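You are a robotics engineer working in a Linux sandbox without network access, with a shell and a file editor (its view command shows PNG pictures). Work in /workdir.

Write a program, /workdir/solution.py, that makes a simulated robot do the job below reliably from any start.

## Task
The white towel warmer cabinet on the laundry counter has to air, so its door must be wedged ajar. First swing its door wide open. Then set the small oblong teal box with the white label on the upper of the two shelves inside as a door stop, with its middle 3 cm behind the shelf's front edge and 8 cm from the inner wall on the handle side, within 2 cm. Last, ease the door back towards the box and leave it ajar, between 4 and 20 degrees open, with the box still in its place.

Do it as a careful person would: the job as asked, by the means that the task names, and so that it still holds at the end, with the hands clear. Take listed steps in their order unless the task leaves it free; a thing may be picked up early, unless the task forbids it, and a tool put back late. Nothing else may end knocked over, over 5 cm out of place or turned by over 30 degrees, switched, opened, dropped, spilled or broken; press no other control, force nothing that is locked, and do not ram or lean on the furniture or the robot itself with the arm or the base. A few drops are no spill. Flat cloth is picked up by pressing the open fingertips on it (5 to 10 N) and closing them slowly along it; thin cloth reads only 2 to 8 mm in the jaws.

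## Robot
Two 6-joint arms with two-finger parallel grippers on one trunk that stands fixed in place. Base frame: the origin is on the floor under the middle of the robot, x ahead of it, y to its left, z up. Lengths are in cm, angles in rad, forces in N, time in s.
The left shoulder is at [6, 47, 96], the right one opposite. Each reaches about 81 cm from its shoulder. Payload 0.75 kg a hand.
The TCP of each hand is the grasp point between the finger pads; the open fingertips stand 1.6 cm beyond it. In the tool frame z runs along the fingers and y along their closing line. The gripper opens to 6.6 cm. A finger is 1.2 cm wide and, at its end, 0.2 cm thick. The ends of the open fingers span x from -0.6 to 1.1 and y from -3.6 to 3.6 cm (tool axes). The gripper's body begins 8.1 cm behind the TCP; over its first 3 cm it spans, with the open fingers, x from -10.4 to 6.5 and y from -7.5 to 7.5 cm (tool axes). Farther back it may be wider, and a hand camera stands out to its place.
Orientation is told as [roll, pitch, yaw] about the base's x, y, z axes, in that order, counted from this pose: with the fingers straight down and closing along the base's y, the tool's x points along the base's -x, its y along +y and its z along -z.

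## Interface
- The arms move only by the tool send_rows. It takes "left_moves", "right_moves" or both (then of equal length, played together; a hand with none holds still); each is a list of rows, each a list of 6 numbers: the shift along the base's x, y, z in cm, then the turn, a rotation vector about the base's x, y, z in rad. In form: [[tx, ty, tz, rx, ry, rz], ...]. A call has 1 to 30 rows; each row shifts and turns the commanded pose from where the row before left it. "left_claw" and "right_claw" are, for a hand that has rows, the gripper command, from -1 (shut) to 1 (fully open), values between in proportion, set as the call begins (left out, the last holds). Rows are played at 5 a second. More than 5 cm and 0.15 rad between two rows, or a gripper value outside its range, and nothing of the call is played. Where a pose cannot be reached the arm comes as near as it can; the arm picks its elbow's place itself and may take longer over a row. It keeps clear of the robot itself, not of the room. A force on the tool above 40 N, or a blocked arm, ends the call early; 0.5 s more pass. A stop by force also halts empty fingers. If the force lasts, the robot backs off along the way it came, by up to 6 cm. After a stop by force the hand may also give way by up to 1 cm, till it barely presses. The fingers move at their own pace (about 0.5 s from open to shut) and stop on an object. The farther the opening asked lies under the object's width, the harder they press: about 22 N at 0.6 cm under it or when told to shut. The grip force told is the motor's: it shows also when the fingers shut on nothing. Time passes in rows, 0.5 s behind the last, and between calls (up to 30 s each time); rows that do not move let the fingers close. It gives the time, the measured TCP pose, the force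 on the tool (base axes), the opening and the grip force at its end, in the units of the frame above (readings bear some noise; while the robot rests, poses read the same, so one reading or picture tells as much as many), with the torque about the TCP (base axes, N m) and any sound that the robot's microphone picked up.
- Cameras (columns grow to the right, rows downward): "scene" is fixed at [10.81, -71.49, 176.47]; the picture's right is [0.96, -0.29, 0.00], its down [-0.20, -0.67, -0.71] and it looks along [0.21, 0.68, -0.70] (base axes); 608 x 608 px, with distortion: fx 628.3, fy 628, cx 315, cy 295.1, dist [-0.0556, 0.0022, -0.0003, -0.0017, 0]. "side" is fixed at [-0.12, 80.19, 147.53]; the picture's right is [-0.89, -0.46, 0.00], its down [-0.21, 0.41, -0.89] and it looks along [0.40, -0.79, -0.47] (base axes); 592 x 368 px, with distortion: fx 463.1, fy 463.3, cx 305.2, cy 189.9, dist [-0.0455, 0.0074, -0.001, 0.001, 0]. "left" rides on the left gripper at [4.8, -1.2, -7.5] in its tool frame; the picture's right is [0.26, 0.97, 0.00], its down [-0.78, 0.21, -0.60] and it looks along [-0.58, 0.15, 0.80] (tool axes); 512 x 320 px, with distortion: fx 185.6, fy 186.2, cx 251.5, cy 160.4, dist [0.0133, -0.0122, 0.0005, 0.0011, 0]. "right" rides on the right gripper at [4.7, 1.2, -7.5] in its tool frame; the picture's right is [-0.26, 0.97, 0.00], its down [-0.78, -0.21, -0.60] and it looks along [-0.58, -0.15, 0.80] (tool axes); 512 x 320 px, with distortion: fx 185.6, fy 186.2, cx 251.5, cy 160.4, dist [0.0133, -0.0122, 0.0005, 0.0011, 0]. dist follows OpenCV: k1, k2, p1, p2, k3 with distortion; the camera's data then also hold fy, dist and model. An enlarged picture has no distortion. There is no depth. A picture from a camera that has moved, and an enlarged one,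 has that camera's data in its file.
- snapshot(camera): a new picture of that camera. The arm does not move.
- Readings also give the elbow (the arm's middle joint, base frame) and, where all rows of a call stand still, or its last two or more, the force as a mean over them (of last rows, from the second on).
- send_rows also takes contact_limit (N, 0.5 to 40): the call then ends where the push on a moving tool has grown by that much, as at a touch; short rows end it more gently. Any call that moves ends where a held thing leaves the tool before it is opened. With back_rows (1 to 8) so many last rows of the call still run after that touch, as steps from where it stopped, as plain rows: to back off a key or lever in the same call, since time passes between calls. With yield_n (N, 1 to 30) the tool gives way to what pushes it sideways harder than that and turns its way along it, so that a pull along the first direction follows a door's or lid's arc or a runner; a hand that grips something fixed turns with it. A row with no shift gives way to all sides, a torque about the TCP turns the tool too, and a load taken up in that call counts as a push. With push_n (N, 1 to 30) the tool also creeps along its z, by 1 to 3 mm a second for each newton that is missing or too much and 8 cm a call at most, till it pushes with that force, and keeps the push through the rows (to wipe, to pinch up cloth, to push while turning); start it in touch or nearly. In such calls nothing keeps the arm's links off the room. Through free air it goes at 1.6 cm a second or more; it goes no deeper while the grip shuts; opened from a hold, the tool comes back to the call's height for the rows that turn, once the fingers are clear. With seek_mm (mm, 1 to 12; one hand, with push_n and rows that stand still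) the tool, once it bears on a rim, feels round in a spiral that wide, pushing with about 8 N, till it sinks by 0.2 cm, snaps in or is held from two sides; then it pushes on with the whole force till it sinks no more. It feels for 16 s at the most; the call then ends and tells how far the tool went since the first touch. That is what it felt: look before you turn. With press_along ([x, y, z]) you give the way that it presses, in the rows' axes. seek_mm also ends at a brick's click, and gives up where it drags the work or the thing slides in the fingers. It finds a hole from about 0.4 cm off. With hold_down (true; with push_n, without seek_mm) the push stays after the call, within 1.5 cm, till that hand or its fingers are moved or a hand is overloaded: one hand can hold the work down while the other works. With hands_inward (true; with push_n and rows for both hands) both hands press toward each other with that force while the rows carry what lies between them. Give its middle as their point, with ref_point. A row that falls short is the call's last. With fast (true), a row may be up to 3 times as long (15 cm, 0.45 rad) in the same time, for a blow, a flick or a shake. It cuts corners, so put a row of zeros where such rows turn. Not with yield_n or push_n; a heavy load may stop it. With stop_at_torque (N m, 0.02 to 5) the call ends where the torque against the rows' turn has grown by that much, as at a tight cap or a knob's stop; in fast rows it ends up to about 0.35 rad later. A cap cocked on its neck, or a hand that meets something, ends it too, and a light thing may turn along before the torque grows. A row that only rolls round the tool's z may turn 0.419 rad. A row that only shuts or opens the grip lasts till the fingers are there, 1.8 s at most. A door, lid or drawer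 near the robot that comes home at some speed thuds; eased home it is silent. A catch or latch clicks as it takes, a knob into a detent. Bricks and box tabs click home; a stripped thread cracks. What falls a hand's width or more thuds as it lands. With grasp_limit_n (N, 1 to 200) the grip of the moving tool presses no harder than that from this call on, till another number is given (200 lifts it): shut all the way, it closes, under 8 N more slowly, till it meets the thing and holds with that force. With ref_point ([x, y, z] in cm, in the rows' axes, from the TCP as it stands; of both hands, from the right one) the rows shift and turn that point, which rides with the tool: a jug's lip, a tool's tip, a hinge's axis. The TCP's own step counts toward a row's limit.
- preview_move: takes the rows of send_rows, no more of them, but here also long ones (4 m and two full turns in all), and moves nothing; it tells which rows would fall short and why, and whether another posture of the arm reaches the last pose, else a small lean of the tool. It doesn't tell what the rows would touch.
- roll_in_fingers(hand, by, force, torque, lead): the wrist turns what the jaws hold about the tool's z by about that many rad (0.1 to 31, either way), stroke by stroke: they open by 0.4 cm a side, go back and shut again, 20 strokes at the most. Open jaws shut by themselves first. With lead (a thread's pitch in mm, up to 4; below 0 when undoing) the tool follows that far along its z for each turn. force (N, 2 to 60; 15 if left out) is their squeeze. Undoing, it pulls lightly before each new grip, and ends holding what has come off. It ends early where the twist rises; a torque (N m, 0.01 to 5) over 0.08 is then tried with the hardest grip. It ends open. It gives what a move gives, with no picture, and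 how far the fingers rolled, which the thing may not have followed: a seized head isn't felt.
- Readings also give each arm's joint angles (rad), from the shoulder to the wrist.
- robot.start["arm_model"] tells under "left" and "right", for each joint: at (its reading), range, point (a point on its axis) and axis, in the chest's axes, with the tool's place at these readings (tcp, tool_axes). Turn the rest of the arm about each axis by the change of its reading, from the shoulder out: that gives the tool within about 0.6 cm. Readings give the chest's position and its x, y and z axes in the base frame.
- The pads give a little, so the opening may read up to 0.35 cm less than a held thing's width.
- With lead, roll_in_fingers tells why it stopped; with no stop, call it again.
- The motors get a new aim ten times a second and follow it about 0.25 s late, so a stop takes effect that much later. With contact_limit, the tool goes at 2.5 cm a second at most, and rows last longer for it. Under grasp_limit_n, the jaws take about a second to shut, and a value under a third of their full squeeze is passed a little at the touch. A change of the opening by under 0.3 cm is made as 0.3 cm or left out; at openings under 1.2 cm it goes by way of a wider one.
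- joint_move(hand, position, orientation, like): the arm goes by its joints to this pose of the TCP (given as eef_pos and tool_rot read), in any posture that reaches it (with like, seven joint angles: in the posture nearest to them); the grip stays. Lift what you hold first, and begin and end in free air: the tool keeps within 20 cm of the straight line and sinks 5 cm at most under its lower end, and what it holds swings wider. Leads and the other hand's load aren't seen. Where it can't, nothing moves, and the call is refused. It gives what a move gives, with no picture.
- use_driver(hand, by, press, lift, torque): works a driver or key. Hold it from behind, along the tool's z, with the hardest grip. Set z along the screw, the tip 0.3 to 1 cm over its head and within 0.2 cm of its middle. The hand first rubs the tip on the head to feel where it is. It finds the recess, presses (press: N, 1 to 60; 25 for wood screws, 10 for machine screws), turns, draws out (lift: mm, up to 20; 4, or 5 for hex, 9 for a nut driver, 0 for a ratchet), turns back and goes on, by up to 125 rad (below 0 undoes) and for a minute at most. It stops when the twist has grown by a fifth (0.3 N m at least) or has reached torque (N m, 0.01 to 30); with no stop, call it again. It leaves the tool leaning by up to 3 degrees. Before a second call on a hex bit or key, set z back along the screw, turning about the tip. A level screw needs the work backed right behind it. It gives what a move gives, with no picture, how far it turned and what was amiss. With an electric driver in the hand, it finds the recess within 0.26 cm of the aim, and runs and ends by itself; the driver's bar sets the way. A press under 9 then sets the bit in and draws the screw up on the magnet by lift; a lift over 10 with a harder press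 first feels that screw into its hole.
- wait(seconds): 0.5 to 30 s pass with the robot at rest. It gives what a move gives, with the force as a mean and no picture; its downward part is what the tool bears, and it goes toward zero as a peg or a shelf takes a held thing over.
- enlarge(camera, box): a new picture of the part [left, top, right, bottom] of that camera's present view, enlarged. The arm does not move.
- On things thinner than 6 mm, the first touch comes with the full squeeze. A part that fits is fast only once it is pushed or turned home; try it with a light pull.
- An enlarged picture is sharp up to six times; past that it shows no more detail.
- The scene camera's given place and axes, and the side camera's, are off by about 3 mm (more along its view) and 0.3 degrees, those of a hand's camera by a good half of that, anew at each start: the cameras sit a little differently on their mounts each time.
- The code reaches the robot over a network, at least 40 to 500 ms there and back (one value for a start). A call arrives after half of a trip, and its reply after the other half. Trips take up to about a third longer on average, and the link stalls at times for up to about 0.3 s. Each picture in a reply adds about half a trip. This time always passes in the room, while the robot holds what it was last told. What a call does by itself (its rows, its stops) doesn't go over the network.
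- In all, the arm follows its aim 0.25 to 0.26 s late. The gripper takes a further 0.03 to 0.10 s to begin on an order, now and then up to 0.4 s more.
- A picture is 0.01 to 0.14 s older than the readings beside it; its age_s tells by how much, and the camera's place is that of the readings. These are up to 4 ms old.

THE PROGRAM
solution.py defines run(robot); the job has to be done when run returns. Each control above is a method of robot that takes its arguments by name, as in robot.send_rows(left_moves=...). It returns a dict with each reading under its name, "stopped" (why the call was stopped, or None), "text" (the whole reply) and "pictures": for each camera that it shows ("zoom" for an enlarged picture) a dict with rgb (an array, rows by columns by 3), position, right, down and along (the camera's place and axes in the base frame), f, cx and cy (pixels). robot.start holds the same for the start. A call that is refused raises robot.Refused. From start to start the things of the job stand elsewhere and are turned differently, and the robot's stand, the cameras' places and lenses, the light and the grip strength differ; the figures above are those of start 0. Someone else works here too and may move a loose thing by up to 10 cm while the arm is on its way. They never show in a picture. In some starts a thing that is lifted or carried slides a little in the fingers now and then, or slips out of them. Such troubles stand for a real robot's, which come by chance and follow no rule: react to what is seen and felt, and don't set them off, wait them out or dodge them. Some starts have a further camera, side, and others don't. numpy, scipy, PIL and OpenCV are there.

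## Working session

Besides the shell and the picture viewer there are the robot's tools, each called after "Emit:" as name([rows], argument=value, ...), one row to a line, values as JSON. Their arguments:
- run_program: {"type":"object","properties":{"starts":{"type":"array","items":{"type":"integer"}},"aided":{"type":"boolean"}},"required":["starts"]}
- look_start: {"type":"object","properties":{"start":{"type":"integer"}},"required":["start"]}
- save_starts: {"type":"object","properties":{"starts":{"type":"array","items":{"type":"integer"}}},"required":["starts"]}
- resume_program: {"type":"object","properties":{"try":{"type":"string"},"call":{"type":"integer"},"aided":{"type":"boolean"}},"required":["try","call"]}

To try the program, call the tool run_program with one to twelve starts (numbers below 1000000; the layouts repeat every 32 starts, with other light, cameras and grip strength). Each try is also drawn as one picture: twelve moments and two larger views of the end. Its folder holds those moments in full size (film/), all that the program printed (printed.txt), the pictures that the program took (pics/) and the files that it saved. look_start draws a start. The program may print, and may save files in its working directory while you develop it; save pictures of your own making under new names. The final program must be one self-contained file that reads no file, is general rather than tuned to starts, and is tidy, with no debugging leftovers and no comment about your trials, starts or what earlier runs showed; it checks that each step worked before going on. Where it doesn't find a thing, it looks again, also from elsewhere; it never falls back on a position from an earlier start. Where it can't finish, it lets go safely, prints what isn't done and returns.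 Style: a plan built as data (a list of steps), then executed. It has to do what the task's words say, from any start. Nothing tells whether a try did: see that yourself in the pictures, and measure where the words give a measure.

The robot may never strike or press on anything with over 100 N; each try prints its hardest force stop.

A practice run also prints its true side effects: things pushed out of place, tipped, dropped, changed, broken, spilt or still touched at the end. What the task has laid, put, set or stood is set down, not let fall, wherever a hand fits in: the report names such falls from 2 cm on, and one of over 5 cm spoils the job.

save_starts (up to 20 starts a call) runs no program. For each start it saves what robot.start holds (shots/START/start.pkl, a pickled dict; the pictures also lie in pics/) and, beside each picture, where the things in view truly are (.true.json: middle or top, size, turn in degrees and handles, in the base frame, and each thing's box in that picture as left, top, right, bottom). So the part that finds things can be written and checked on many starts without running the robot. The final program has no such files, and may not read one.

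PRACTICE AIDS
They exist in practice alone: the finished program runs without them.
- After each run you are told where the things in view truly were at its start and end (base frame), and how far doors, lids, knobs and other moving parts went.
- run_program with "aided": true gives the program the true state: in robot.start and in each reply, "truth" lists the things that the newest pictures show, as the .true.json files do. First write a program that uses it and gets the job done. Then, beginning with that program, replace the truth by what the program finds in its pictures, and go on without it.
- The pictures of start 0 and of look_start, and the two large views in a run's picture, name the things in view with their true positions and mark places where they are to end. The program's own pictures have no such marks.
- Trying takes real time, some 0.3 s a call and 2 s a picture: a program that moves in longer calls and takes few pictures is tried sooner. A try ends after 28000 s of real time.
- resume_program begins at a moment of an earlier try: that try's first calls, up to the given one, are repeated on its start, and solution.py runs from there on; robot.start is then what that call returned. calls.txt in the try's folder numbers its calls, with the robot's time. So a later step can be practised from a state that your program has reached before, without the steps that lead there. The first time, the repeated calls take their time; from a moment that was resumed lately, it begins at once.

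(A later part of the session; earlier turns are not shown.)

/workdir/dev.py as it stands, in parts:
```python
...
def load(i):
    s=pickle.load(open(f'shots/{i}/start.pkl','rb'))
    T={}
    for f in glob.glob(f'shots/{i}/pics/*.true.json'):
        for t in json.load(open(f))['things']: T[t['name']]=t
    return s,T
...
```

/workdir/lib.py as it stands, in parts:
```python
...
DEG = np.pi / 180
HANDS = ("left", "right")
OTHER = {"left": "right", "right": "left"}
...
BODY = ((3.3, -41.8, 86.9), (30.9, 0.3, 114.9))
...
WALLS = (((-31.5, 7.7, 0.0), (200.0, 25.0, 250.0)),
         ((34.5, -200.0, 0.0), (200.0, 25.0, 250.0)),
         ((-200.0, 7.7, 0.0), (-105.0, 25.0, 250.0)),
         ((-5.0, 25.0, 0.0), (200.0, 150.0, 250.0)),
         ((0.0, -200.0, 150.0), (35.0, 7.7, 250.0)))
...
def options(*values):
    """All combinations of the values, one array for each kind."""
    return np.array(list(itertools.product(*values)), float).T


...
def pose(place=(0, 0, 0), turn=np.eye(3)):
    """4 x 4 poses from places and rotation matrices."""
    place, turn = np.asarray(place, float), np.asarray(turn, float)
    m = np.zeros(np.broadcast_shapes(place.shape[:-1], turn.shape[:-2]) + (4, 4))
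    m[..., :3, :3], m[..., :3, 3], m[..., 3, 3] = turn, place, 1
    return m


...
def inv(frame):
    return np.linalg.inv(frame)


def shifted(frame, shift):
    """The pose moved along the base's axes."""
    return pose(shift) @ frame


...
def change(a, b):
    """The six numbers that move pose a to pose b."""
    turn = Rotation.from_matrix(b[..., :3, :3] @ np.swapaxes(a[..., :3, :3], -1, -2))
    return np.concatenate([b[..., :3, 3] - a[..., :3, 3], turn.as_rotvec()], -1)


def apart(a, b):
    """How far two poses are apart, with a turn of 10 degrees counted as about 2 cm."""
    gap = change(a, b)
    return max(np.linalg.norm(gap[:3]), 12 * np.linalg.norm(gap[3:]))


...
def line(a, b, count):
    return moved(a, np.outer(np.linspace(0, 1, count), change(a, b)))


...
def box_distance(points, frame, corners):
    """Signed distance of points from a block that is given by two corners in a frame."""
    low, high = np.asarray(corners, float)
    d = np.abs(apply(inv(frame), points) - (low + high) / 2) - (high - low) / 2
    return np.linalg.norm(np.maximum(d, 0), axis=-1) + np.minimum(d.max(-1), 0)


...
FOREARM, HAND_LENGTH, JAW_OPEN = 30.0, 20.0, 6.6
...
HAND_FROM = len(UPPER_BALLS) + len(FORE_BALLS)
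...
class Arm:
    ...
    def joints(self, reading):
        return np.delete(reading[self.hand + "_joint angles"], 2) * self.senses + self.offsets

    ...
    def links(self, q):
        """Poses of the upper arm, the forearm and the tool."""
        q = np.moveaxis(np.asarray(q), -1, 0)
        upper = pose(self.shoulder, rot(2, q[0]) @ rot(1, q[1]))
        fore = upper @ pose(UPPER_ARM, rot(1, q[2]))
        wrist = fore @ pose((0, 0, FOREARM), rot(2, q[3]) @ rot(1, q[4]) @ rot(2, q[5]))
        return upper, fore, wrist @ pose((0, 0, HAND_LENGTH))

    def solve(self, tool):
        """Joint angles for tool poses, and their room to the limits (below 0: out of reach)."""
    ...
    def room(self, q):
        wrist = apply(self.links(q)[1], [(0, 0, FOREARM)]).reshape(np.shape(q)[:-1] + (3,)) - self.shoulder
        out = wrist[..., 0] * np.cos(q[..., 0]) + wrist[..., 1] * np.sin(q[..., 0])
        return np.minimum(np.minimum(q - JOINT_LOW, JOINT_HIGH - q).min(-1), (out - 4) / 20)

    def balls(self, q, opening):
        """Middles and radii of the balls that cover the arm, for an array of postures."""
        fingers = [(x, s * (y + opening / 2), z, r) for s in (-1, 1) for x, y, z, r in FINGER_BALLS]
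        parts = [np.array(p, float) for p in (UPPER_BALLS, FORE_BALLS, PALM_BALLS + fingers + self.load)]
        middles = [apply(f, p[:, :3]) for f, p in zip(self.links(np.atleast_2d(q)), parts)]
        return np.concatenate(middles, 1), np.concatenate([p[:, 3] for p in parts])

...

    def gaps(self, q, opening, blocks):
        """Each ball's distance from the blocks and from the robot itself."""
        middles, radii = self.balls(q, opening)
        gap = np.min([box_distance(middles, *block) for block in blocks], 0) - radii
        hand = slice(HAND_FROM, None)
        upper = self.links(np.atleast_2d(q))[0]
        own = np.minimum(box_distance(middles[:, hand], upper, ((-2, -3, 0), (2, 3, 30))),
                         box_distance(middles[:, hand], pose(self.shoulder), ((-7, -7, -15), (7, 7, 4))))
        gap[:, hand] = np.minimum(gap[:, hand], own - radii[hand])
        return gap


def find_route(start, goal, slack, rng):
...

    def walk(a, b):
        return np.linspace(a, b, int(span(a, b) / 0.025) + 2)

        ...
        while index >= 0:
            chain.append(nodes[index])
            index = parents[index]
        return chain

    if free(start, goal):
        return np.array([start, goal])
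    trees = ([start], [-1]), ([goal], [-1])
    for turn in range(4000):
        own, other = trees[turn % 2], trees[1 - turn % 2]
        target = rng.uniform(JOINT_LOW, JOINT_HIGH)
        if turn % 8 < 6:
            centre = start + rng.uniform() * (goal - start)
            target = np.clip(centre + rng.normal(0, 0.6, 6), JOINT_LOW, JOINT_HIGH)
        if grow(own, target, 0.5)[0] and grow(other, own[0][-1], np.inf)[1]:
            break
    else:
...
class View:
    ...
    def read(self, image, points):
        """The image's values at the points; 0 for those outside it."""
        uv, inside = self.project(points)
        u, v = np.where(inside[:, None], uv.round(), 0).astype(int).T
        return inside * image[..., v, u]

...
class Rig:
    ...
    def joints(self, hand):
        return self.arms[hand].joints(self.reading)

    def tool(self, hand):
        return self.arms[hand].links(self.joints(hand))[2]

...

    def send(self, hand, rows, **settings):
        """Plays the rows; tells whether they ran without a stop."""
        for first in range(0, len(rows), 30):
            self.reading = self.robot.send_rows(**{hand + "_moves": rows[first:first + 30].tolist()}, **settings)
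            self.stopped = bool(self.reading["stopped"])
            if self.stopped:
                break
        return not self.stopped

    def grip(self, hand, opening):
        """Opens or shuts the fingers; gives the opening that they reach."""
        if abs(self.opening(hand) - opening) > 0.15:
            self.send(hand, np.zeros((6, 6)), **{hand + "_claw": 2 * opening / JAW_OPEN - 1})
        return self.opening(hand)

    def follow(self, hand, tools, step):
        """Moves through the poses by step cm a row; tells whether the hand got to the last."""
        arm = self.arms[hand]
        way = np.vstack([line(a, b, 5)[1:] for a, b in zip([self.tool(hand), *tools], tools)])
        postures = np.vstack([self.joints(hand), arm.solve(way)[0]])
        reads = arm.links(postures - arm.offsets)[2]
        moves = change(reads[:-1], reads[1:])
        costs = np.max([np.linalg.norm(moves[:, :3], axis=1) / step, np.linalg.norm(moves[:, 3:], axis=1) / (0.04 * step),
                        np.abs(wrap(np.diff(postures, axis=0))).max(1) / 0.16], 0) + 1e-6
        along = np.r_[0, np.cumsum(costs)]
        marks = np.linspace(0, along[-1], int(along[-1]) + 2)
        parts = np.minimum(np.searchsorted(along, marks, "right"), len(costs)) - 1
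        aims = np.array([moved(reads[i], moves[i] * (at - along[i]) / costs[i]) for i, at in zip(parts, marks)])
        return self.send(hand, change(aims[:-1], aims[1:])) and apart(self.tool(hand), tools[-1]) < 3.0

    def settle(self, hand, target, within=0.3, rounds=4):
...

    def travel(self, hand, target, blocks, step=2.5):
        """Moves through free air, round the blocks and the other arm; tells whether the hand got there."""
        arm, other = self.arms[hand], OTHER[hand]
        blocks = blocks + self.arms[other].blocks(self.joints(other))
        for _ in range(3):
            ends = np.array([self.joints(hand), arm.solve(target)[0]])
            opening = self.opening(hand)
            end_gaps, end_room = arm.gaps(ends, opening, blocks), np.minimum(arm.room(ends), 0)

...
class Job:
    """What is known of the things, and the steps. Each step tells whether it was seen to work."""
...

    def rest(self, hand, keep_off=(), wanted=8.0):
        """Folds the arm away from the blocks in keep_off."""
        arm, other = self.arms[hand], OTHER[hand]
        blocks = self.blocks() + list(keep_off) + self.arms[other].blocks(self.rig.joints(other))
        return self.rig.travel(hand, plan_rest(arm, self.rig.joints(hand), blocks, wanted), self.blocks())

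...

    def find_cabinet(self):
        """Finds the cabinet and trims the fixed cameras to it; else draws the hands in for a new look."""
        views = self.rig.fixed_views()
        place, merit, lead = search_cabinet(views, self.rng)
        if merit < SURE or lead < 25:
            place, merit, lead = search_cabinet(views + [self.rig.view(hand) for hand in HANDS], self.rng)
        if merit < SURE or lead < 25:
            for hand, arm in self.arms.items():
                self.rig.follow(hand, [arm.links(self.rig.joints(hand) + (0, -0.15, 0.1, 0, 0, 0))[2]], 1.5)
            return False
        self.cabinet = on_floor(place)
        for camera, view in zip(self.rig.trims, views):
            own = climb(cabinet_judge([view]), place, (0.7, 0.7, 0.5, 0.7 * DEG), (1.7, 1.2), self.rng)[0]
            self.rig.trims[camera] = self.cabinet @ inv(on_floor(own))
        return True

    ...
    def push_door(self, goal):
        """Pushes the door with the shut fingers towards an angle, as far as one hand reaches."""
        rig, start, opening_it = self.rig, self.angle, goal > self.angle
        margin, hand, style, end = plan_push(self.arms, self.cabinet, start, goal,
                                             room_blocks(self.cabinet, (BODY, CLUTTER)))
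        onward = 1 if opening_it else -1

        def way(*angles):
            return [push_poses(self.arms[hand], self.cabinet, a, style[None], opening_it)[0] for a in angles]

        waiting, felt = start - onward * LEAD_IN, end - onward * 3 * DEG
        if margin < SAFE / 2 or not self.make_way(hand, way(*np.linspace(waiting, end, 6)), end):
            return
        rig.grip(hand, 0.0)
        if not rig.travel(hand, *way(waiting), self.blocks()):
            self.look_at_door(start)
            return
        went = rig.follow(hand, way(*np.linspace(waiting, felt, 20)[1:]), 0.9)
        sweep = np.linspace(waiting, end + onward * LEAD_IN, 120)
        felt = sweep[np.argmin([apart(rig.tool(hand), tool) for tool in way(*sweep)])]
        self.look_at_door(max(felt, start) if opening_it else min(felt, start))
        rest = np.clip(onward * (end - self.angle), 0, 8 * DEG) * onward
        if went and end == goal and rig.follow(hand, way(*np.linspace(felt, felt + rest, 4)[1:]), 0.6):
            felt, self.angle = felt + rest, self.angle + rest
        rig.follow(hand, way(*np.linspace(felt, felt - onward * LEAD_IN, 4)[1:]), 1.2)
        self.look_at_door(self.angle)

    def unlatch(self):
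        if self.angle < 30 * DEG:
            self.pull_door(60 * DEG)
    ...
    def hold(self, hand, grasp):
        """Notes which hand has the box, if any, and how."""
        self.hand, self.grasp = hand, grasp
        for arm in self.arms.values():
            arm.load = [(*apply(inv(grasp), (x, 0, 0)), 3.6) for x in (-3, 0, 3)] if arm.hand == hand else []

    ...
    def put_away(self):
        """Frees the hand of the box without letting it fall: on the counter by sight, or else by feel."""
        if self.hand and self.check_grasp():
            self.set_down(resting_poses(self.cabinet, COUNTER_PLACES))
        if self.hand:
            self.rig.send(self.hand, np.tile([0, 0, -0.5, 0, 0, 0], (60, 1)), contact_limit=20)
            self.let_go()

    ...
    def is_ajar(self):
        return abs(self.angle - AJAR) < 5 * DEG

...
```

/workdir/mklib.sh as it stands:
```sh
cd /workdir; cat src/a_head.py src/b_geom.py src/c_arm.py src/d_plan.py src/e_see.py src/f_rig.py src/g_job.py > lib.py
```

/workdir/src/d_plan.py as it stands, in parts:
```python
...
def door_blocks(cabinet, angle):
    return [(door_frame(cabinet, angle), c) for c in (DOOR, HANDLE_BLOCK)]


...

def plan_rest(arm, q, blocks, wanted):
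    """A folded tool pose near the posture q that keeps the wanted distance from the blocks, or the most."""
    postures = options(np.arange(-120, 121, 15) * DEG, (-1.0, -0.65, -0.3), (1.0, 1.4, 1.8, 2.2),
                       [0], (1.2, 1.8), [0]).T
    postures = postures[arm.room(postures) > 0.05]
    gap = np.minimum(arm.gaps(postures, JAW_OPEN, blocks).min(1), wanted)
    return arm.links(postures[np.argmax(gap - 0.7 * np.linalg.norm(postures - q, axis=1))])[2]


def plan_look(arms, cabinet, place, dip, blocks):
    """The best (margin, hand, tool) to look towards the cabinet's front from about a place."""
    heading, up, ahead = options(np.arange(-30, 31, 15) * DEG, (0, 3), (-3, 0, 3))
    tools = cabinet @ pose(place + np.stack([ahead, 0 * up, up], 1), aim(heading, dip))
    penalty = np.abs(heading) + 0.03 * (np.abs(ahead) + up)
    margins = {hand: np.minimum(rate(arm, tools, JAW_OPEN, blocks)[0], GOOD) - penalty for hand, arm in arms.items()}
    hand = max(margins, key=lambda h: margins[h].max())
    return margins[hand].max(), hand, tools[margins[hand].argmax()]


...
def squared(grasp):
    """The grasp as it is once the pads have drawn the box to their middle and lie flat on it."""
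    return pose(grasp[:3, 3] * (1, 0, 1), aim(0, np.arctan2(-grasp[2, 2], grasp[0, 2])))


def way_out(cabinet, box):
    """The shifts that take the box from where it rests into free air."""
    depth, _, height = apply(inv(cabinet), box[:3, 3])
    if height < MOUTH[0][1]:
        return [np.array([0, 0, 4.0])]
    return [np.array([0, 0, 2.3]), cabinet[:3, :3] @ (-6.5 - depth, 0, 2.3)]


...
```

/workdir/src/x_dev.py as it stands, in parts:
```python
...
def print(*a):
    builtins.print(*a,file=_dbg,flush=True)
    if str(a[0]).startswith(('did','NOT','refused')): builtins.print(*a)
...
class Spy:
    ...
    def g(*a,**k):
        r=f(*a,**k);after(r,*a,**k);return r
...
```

View /workdir/v/show.png

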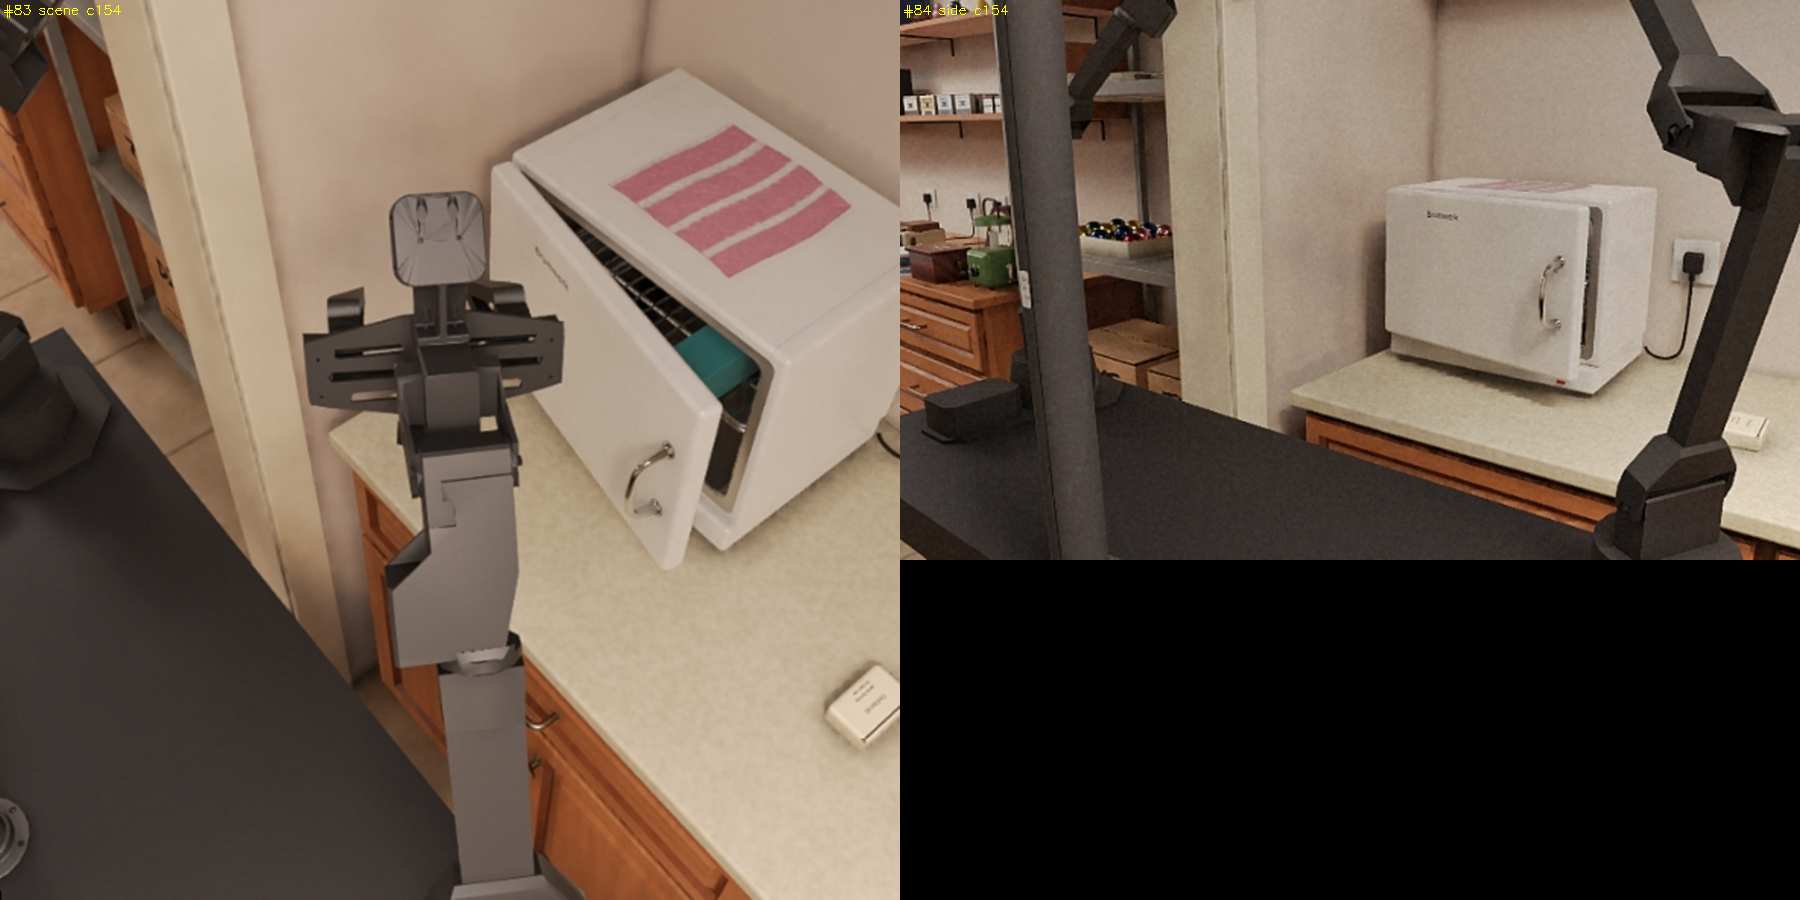

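```bash
cd /workdir && python - <<'E'
p='src/d_plan.py';s=open(p).read()
old=s[s.index("def plan_rest("):s.index("def plan_look(")]
new='''def plan_rest(arm, q, blocks, keep_off):
    """A folded tool pose near the posture q, clear of the blocks and well away from those in keep_off."""
    postures = options(np.arange(-120, 121, 10) * DEG, np.arange(-1.0, 0.1, 0.25), (1.2, 1.6, 2.0, 2.4),
                       (0, q[3].clip(-1.5, 1.5)), (0.8, 1.3, 1.8), (0, q[5].clip(-1.5, 1.5))).T
    postures = postures[arm.room(postures) > 0.15]
    gap = np.minimum(arm.gaps(postures, JAW_OPEN, blocks).min(1), 5)
    away = np.minimum(arm.gaps(postures, JAW_OPEN, keep_off, False).min(1), 14)
    return arm.links(postures[np.argmax(3 * gap + away - 3 * joint_span(postures, q))])[2]


'''
s=s.replace(old,new)
open(p,'w').write(s)
p='src/c_arm.py';s=open(p).read()
old=s[s.index("    def gaps(self"):s.index("    def walk(a, b):")]
new='''    def gaps(self, q, opening, blocks, own=True):
        """Each ball's distance from the blocks and, with own, the hand's from its own arm."""
        middles, radii = self.balls(q, opening)
        gap = np.min([box_distance(middles, *block) for block in blocks], 0)
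        if own:
            for block in ((self.links(np.atleast_2d(q))[0], ((-2, -3, 0), (2, 3, 30))),
                          (pose(self.shoulder), ((-7, -7, -15), (7, 7, 4)))):
                gap[:, HAND_FROM:] = np.minimum(gap[:, HAND_FROM:], box_distance(middles[:, HAND_FROM:], *block))
        return gap - radii


def joint_span(a, b):
    """How far two postures are apart; the wrist's joints count for less."""
    return np.linalg.norm((b - a) * (1.0, 1.0, 0.8, 0.35, 0.45, 0.25), axis=-1)


def find_route(start, goal, slack, rng):
    """Joint postures from start to goal along which slack(postures) stays at 0 or more."""
'''
s=s.replace(old,new)
import re
i=s.index("    def walk(a, b):");s=s[:i]+re.sub(r'(?<![_a-z])span\(','joint_span(',s[i:])
s=s.replace("for turn in range(4000):","for turn in range(2500):")
open(p,'w').write(s)

p='src/f_rig.py';s=open(p).read()
old=s[s.index("    def send(self"):s.index("    def grip(self")]
new='''    def send(self, hand, rows, **settings):
        """Plays the rows; tells whether they ran without a stop."""
        self.reading = self.robot.send_rows(**{hand + "_moves": rows.tolist()}, **settings)
        self.stopped = bool(self.reading["stopped"])
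        return not self.stopped

'''
s=s.replace(old,new)
s=s.replace('''        return self.send(hand, change(aims[:-1], aims[1:])) and apart(self.tool(hand), tools[-1]) < 3.0
''','''        for part in np.array_split(np.arange(1, len(aims)), len(aims) // 20 + 1):
            if not self.send(hand, change(aims[part - 1], aims[part])):
                return False
            if apart(arm.links(self.joints(hand) - arm.offsets)[2], aims[part[-1]]) > 3.0:
                return False
        return True
''')
old=s[s.index("    def travel(self"):]
new='''    def route(self, hand, target, blocks, care):
        """Tool poses from here to the target, or None. Care, from 0 to 1, widens the margins on the way."""
        arm, opening = self.arms[hand], self.opening(hand)
        ends = np.array([self.joints(hand), arm.solve(target)[0]])
        wanted = np.r_[care * np.array([0.9, 0.4, 0.08]), np.full(arm.balls(ends, opening)[1].shape, 0.35 + 0.15 * care)]

        def margins(q):
            return np.column_stack([q[:, 2], q[:, 4], arm.room(q), arm.gaps(q, opening, blocks) / 10])

        at_ends = margins(ends)

        def slack(q):
            far = np.maximum(np.linalg.norm(q[:, None] - ends, axis=-1, keepdims=True) - 0.1, 0)
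            return (margins(q) - np.minimum((at_ends - 0.04 + 0.4 * far).min(1), wanted)).min(1)

        way = line(self.tool(hand), target, 40)
        postures = arm.solve(way)[0]
        if np.abs(np.diff(np.vstack([ends[0], postures]), axis=0)).max() < 0.25 and slack(postures).min() >= 0:
            return way
        corners = find_route(*ends, slack, self.rng)
        if corners is None:
            return None
        return arm.links(np.vstack([np.linspace(a, b, int(np.abs(b - a).max() / 0.03) + 2)[1:]
                                    for a, b in itertools.pairwise(corners)]))[2]

    def travel(self, hand, target, blocks, step=2.5):
        """Moves through free air, round the blocks and the other arm; tells whether the hand got there."""
        blocks = blocks + self.arms[OTHER[hand]].blocks(self.joints(OTHER[hand]))
        for _ in range(4):
            ways = (self.route(hand, target, blocks, care) for care in (1, 0.5, 0))
            way = next((way for way in ways if way is not None), None)
            if way is None:
                break
            if self.follow(hand, way, step):
                return True
            if self.stopped:
                break
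        return False
'''
s=s.replace(old,new)
open(p,'w').write(s)

p='src/g_job.py';s=open(p).read()
old=s[s.index("    def rest(self"):s.index("    def find_cabinet(self):")]
new='''    def get_clear(self, hand, keep_off, distance):
        """Folds the arm away if it is nearer than the distance to the blocks in keep_off."""
        arm, q, other = self.arms[hand], self.rig.joints(hand), OTHER[hand]
        if arm.gaps(q, JAW_OPEN, keep_off, False).min() > distance:
            return True
        blocks = self.blocks() + self.arms[other].blocks(self.rig.joints(other))
        return self.rig.travel(hand, plan_rest(arm, q, blocks, keep_off), self.blocks())

    def make_way(self, hand, tools, goal=None):
        """Gets the other arm clear of these poses of the hand, and of the door's sweep to a goal."""
        arm = self.arms[hand]
        busy = [block for q in arm.solve(np.array(tools))[0] for block in arm.blocks(q)]
        if goal is not None:
            busy += [block for a in np.linspace(self.angle, goal, 14) for block in door_blocks(self.cabinet, a)]
        return self.get_clear(OTHER[hand], busy, 5)

'''
s=s.replace(old,new)
old=s[s.index("        for hand, arm in self.arms.items():\n            things"):s.index("        self.look_at_door(self.angle)\n        return self.is_ajar()\n\n    def give_up")]
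new='''        for hand in HANDS:
            if not self.get_clear(hand, [(self.cabinet, BODY)] + door_blocks(self.cabinet, self.angle), 10):
                return False
'''
s=s.replace(old,new)
s=s.replace('''            self.rig.send(self.hand, np.tile([0, 0, -0.5, 0, 0, 0], (60, 1)), contact_limit=20)
''','''            self.rig.send(self.hand, np.tile([0, 0, -1.0, 0, 0, 0], (30, 1)), contact_limit=20)
''')
open(p,'w').write(s)
E
sh mklib.sh
cat > sim.py <<'E'
"""Kinematic dry run of the whole plan with perfect senses: prints routes' clearances."""
import lib,dev,sys,time
from lib import *
np.set_printoptions(suppress=True,linewidth=200,precision=2)
class Dry(Job):
    def __init__(s,st):
        start,truth=dev.load(st)[:2];s.start=start
        class R:pass
        r=R();r.start=dict(start);Job.__init__(s,r);g=s.rig
        g.reading={k:v for k,v in start.items() if k!='pictures'}
        def follow(hand,tools,step):
            arm=g.arms[hand];q=arm.solve(np.array(tools))[0]
            g.reading[hand+'_joint angles']=np.insert(q[-1]*arm.senses,2,0);return True
        def grip(hand,o):
            g.reading[hand+'_grip_width']=o or s.width;return o or s.width
        route=g.route
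        def route2(hand,target,blocks,care):
            t=time.time();w=route(hand,target,blocks,care);arm=g.arms[hand]
            if w is None: print('    no route',hand,care,'%.1fs'%(time.time()-t));return w
            q=arm.solve(w)[0];wall=arm.gaps(q,g.opening(hand),[(s.cabinet,c) for c in WALLS],False).min()
            print('   ',hand,'care',care,'to',w[-1][:3,3],'len %.0f'%np.linalg.norm(np.diff(w[:,:3,3],axis=0),axis=1).sum(),'zmax %.0f q3min %.2f q5min %.2f room %.2f wall %.1f'%(w[:,2,3].max(),q[:,2].min(),q[:,4].min(),arm.room(q).min(),wall),'%.1fs'%(time.time()-t));return w
        g.follow,g.grip,g.route=follow,grip,route2;s.width=1.0;g.fixed_views=lambda:[]
    def look(s,hand): return 1
    def look_at_door(s,e): s.angle=e;return []
    def track_box(s,h,d): return True
    def check_grasp(s): return True
    def lift_box(s,hand):
        t=s.rig.tool(hand);s.hold(hand,squared(inv(s.box)@t));s.rig.follow(hand,[shifted(t,x) for x in way_out(s.cabinet,s.box)],1);return True
if __name__=='__main__':
  import json,glob
  for st in map(int,sys.argv[1:]):
    j=Dry(st);T={}
    for f in glob.glob('shots/%d/**/*.true.json'%st,recursive=True):
        d=json.load(open(f))
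        for t in (d if isinstance(d,list) else d.get('things',[])): T[t['name']]=t
    j.cabinet=pose((*T['towel warmer door']['pivot'][:2],0));j.box=pose(T['slide box']['centre']) if 'slide box' in T else j.cabinet@pose((-15,-47,83.75))
    print('start',st,j.cabinet[:2,3])
    for f,w in ((j.unlatch,1),(j.swing_wide,0),(j.look_at_shelf,0),(j.pick_box,5.6),(j.place_box,5.6),(j.look_at_shelf,0),(j.ease_door,0),(j.clear_hands,0)):
        j.width=w;r=f();print('  ',f.__name__,r,'%.0f'%(j.angle/DEG))
E
cat dev.py | head -20; python sim.py 4 0 1 29 8
```

```text
import pickle,json,glob,numpy as np,os,cv2
def load(i):
    s=pickle.load(open(f'shots/{i}/start.pkl','rb'))
    T={}
    for f in glob.glob(f'shots/{i}/pics/*.true.json'):
        for t in json.load(open(f))['things']: T[t['name']]=t
    return s,T
def loadpic(f):
    p=json.load(open(f.replace('.png','.json')))
    p={k:(np.array(v) if isinstance(v,list) else v) for k,v in p.items()}
    p['rgb']=cv2.imread(f)[:,:,::-1].copy();return p
def proj(p,X):
    d=np.asarray(X,float)-p['position']
    z=d@p['along'];x=d@p['right']/z;y=d@p['down']/z
    if 'dist' in p:
        k1,k2,p1,p2,k3=p['dist'];r2=x*x+y*y;g=1+r2*(k1+r2*(k2+r2*k3))
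        x,y=x*g+2*p1*x*y+p2*(r2+2*x*x),y*g+p1*(r2+2*y*y)+2*p2*x*y
    return np.stack([x*p['f']+p['cx'],y*p.get('fy',p['f'])+p['cy']],-1)
def ray(p,uv):
    K=np.array([[p['f'],0,p['cx']],[0,p.get('fy',p['f']),p['cy']],[0,0,1]])
start 4 [59.9 19.8]
    right care 1 to [ 44.16 -25.39 112.57] len 16 zmax 116 q3min 1.11 q5min 0.66 room 0.14 wall 26.7 0.0s
   unlatch True 51
    right care 1 to [ 40.15  -6.98 111.5 ] len 44 zmax 122 q3min 0.85 q5min 1.54 room 0.25 wall 19.4 0.5s
   swing_wide True 96
    right care 1 to [ 43.8  -11.   109.55] len 31 zmax 112 q3min 1.19 q5min 0.64 room 0.44 wall 10.2 0.0s
   look_at_shelf 1 96
    right care 1 to [ 28.53 -26.9   91.53] len 28 zmax 110 q3min 1.43 q5min 0.91 room 0.36 wall 30.3 0.0s
   pick_box True 96
    right care 1 to [ 49.8  -11.   105.65] len 26 zmax 106 q3min 1.40 q5min 0.68 room 0.37 wall 30.3 0.0s
   place_box True 96
    right care 1 to [ 43.8  -11.   109.55] len 12 zmax 110 q3min 1.10 q5min 0.97 room 0.67 wall 27.0 0.0s
   look_at_shelf 1 96
    right care 1 to [ 35.17 -18.11 144.46] len 37 zmax 144 q3min 1.20 q5min 0.80 room 0.60 wall 23.2 0.0s
    no route left 1 6.7s
    left care 0.5 to [ 22.38  30.65 111.5 ] len 45 zmax 116 q3min 1.59 q5min 1.29 room 0.06 wall 2.3 1.4s
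    left care 1 to [ 26.12  14.99 150.87] len 45 zmax 151 q3min 1.20 q5min 0.63 room 0.43 wall 5.2 0.0s
    right care 1 to [ 30.39  -5.74 111.5 ] len 37 zmax 144 q3min 1.20 q5min 0.81 room 0.40 wall 23.1 0.2s
   ease_door True 11
    right care 1 to [ 38.04 -28.96 130.28] len 24 zmax 130 q3min 1.16 q5min 1.69 room 0.30 wall 26.9 0.0s
   clear_hands True 11
start 0 [59.9 44.8]
    left care 1 to [ 43.37   6.5  113.73] len 22 zmax 116 q3min 0.93 q5min 1.39 room 0.17 wall 15.1 0.0s
   unlatch True 60
    left care 1 to [ 31.68  17.45 111.5 ] len 38 zmax 122 q3min 1.17 q5min 1.13 room 0.25 wall 8.7 0.4s
   swing_wide True 96
    left care 1 to [ 43.8   14.   109.55] len 35 zmax 112 q3min 1.54 q5min 1.05 room 0.27 wall 4.4 0.0s
   look_at_shelf 1 96
    left care 1 to [28.88 -0.8  90.5 ] len 28 zmax 110 q3min 1.49 q5min 1.05 room 0.51 wall 15.8 0.0s
   pick_box True 96
    left care 1 to [ 50.4   14.   105.65] len 25 zmax 106 q3min 1.34 q5min 0.85 room 0.37 wall 14.9 0.0s
   place_box True 96
    left care 1 to [ 43.8   14.   109.55] len 12 zmax 110 q3min 1.33 q5min 0.83 room 0.63 wall 13.8 0.0s
   look_at_shelf 1 96
    left care 1 to [ 22.26  55.12 111.5 ] len 66 zmax 125 q3min 1.55 q5min 1.06 room 0.11 wall 2.5 1.1s
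   ease_door True 11
    left care 1 to [ 35.54  11.83 120.84] len 15 zmax 121 q3min 0.98 q5min 1.23 room 0.56 wall 14.5 0.0s
   clear_hands True 11
start 1 [64.9 14.8]
    right care 1 to [ 49.16 -30.39 112.57] len 23 zmax 116 q3min 1.18 q5min 0.69 room 0.16 wall 27.1 0.0s
   unlatch True 55
    right care 1 to [ 42.97 -10.2  111.5 ] len 53 zmax 123 q3min 0.90 q5min 1.45 room 0.26 wall 16.9 0.5s
   swing_wide True 96
    right care 1 to [ 48.8  -16.   109.55] len 35 zmax 111 q3min 1.36 q5min 0.64 room 0.44 wall 10.9 0.0s
   look_at_shelf 1 96
    right care 1 to [ 33.23 -30.3   91.53] len 28 zmax 110 q3min 1.48 q5min 0.74 room 0.32 wall 30.3 0.0s
   pick_box True 96
    right care 1 to [ 54.8  -16.   105.65] len 25 zmax 106 q3min 1.42 q5min 0.55 room 0.34 wall 30.3 0.0s
   place_box True 96
    right care 1 to [ 48.8  -16.   109.55] len 12 zmax 110 q3min 1.08 q5min 0.88 room 0.66 wall 27.0 0.0s
   look_at_shelf 1 96
    right care 1 to [ 39.61 -23.1  144.05] len 36 zmax 144 q3min 1.20 q5min 0.80 room 0.60 wall 24.1 0.0s
    left care 1 to [ 27.39  25.71 111.5 ] len 41 zmax 127 q3min 1.58 q5min 0.83 room 0.16 wall 1.1 0.5s
    left care 1 to [ 25.95  13.61 149.01] len 46 zmax 149 q3min 1.20 q5min 0.62 room 0.42 wall 8.0 0.0s
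    right care 1 to [ 44.17  -2.56 111.5 ] len 44 zmax 143 q3min 0.88 q5min 0.82 room 0.46 wall 14.2 0.2s
   ease_door True 11
    right care 1 to [ 47.66 -19.12 138.9 ] len 30 zmax 139 q3min 1.20 q5min 0.80 room 0.60 wall 19.1 0.0s
   clear_hands True 11
start 29 [59.9 44.8]
    no route left 1 7.0s
    left care 0.5 to [ 43.37   6.5  113.73] len 123 zmax 130 q3min 0.94 q5min 1.39 room 0.04 wall 2.0 4.3s
   unlatch True 60
    left care 1 to [ 31.68  17.45 111.5 ] len 42 zmax 122 q3min 1.19 q5min 1.13 room 0.23 wall 7.1 0.4s
   swing_wide True 96
    left care 1 to [ 43.8   14.   109.55] len 35 zmax 112 q3min 1.54 q5min 1.05 room 0.28 wall 4.4 0.0s
   look_at_shelf 1 96
    left care 1 to [28.48 -0.5  90.5 ] len 28 zmax 110 q3min 1.51 q5min 1.05 room 0.52 wall 15.8 0.0s
   pick_box True 96
    left care 1 to [ 50.4   14.   105.65] len 25 zmax 106 q3min 1.36 q5min 0.85 room 0.38 wall 14.9 0.0s
   place_box True 96
    left care 1 to [ 43.8   14.   109.55] len 12 zmax 110 q3min 1.33 q5min 0.83 room 0.63 wall 13.8 0.0s
   look_at_shelf 1 96
    left care 1 to [ 22.26  55.12 111.5 ] len 64 zmax 125 q3min 1.55 q5min 1.07 room 0.15 wall 2.5 2.5s
   ease_door True 11
    left care 1 to [ 35.53  11.82 120.86] len 15 zmax 121 q3min 0.98 q5min 1.23 room 0.56 wall 14.5 0.0s
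   clear_hands True 11
start 8 [64.9 44.8]
    left care 1 to [ 48.57   8.71 113.73] len 21 zmax 116 q3min 0.99 q5min 1.19 room 0.14 wall 18.8 0.0s
   unlatch True 60
    left care 1 to [ 37.1   16.88 111.5 ] len 42 zmax 122 q3min 1.36 q5min 1.21 room 0.33 wall 7.7 0.5s
   swing_wide True 96
    left care 1 to [ 48.8   14.   109.55] len 35 zmax 111 q3min 1.40 q5min 1.00 room 0.33 wall 11.3 0.0s
   look_at_shelf 1 96
    left care 1 to [33.98 -2.7  90.5 ] len 29 zmax 110 q3min 1.34 q5min 0.99 room 0.43 wall 18.7 0.0s
   pick_box True 96
    left care 1 to [ 55.4   14.   105.65] len 26 zmax 106 q3min 1.09 q5min 0.81 room 0.24 wall 17.5 0.0s
   place_box True 96
    left care 1 to [ 48.8   14.   109.55] len 12 zmax 110 q3min 1.10 q5min 0.83 room 0.63 wall 16.3 0.0s
   look_at_shelf 1 96
    left care 1 to [ 27.18  54.8  111.5 ] len 126 zmax 137 q3min 0.95 q5min 1.01 room 0.20 wall 3.7 2.5s
   ease_door True 11
    left care 1 to [ 45.32  13.23 131.09] len 21 zmax 131 q3min 1.20 q5min 0.80 room 0.48 wall 18.3 0.0s
   clear_hands True 11
```

```bash
cd /workdir && ls && wc -l src/*.py && cat mklib.sh mkdev.sh && cat src/a_head.py src/b_geom.py
```

```text
build.sh
dev.py
lib.py
mkdev.sh
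mklib.sh
mont.py
o1.py
o2.py
o3.py
o4.py
o5.py
o6.py
o7.py
o8.py
pics
pr.sh
runs
shots
show.py
showlog.py
sim.py
solution.py
src
start0
summ.py
t1.py
t10.py
t11.py
t12.py
t2.py
t3.py
t4.py
t5.py
t6.py
t7.py
t8.py
t9.py
v
vis.py
   42 src/a_head.py
   88 src/b_geom.py
  157 src/c_arm.py
  214 src/d_plan.py
  390 src/e_see.py
  116 src/f_rig.py
  363 src/g_job.py
   65 src/x_dev.py
   73 src/x_exp.py
 1508 total
cd /workdir; cat src/a_head.py src/b_geom.py src/c_arm.py src/d_plan.py src/e_see.py src/f_rig.py src/g_job.py > lib.py
cd /workdir; sh mklib.sh; cat lib.py src/x_dev.py > solution.py
"""Wedges the towel warmer's door ajar with the teal box.

Lengths are in cm and angles in rad. The cabinet's frame has its origin on the floor under
the door's hinge, x into the cabinet, y towards the hinge side and z up.
"""
import itertools
from collections import namedtuple
from functools import cached_property

import cv2
import numpy as np
from scipy.optimize import least_squares
from scipy.spatial.transform import Rotation

DEG = np.pi / 180
HANDS = ("left", "right")
OTHER = {"left": "right", "right": "left"}

# The cabinet's shape and what stands round it, as (low corner, high corner) in its frame.
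DOOR = ((0.0, -41.8, 87.1), (2.6, 0.2, 114.9))
BODY = ((3.3, -41.8, 86.9), (30.9, 0.3, 114.9))
PLINTH = ((1.5, -41.3, 82.2), (29.5, -0.3, 86.9))
MOUTH = ((-38.8, 89.7), (-2.8, 112.1))
RIM = ((-40.4, 87.9), (-1.2, 113.9))
SHELF_FRONT, SHELF_Z = 3.9, 100.8
SHELF = ((SHELF_FRONT, MOUTH[0][0], SHELF_Z - 1.2), (28.0, MOUTH[1][0], SHELF_Z))
HANDLE = np.array([-4.0, -38.3, 101.0])
COUNTER_Z = 81.0
COUNTER = ((-23.5, -200.0, 0.0), (35.0, 4.3, COUNTER_Z))
WALLS = (((-31.5, 7.7, 0.0), (200.0, 25.0, 250.0)),
         ((34.5, -200.0, 0.0), (200.0, 25.0, 250.0)),
         ((-200.0, 7.7, 0.0), (-105.0, 25.0, 250.0)),
         ((-5.0, 25.0, 0.0), (200.0, 150.0, 250.0)),
         ((0.0, -200.0, 150.0), (35.0, 7.7, 250.0)))
BOX_SIZE = np.array([11.0, 5.6, 5.5])
BOX = (-BOX_SIZE / 2, BOX_SIZE / 2)

# What the task asks for: the box's middle in the cabinet's frame, and the door's angles.
BOX_GOAL = np.array([SHELF_FRONT + 3.0, MOUTH[0][0] + 8.0, SHELF_Z + BOX_SIZE[2] / 2])
WIDE, AJAR = 96 * DEG, 11 * DEG


# ---------------------------------------------------------------- geometry

def options(*values):
    """All combinations of the values, one array for each kind."""
    return np.array(list(itertools.product(*values)), float).T


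def rot(axis, angle):
    """Rotation matrices about the axis 0, 1 or 2, for one angle or an array of them."""
    angle = np.asarray(angle, float)
    i, j = (axis + 1) % 3, (axis + 2) % 3
    m = np.zeros(angle.shape + (3, 3))
    m[..., axis, axis] = 1
    m[..., i, i] = m[..., j, j] = np.cos(angle)
    m[..., j, i] = np.sin(angle)
    m[..., i, j] = -np.sin(angle)
    return m


def pose(place=(0, 0, 0), turn=np.eye(3)):
    """4 x 4 poses from places and rotation matrices."""
    place, turn = np.asarray(place, float), np.asarray(turn, float)
    m = np.zeros(np.broadcast_shapes(place.shape[:-1], turn.shape[:-2]) + (4, 4))
    m[..., :3, :3], m[..., :3, 3], m[..., 3, 3] = turn, place, 1
    return m


def apply(frame, points):
    return np.asarray(points, float) @ np.swapaxes(frame[..., :3, :3], -1, -2) + (
        frame[..., None, :3, 3] if frame.ndim > 2 else frame[:3, 3])


def inv(frame):
    return np.linalg.inv(frame)


def shifted(frame, shift):
    """The pose moved along the base's axes."""
    return pose(shift) @ frame


def backed(tool, distance):
    """The tool's pose drawn back along its fingers."""
    return tool @ pose((0, 0, -distance))


def moved(frame, parameters):
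    """The pose shifted and then turned about its own origin, by rows of six numbers."""
    turn = Rotation.from_rotvec(parameters[..., 3:6]).as_matrix()
    return pose(frame[:3, 3] + parameters[..., :3], turn @ frame[:3, :3])


def change(a, b):
    """The six numbers that move pose a to pose b."""
    turn = Rotation.from_matrix(b[..., :3, :3] @ np.swapaxes(a[..., :3, :3], -1, -2))
    return np.concatenate([b[..., :3, 3] - a[..., :3, 3], turn.as_rotvec()], -1)


def apart(a, b):
    """How far two poses are apart, with a turn of 10 degrees counted as about 2 cm."""
    gap = change(a, b)
    return max(np.linalg.norm(gap[:3]), 12 * np.linalg.norm(gap[3:]))


def wrap(angle):
    return (angle + np.pi) % (2 * np.pi) - np.pi


def aim(heading, dip, roll=0.0):
    """Tool axes with the fingers pointing along a heading and dipping below the level."""
    return rot(2, heading) @ rot(1, np.pi / 2 + np.asarray(dip)) @ rot(2, roll)


def line(a, b, count):
    return moved(a, np.outer(np.linspace(0, 1, count), change(a, b)))


def door_frame(cabinet, angle):
    return cabinet @ pose(turn=rot(2, -np.asarray(angle)))


def box_distance(points, frame, corners):
    """Signed distance of points from a block that is given by two corners in a frame."""
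    low, high = np.asarray(corners, float)
    d = np.abs(apply(inv(frame), points) - (low + high) / 2) - (high - low) / 2
    return np.linalg.norm(np.maximum(d, 0), axis=-1) + np.minimum(d.max(-1), 0)
```

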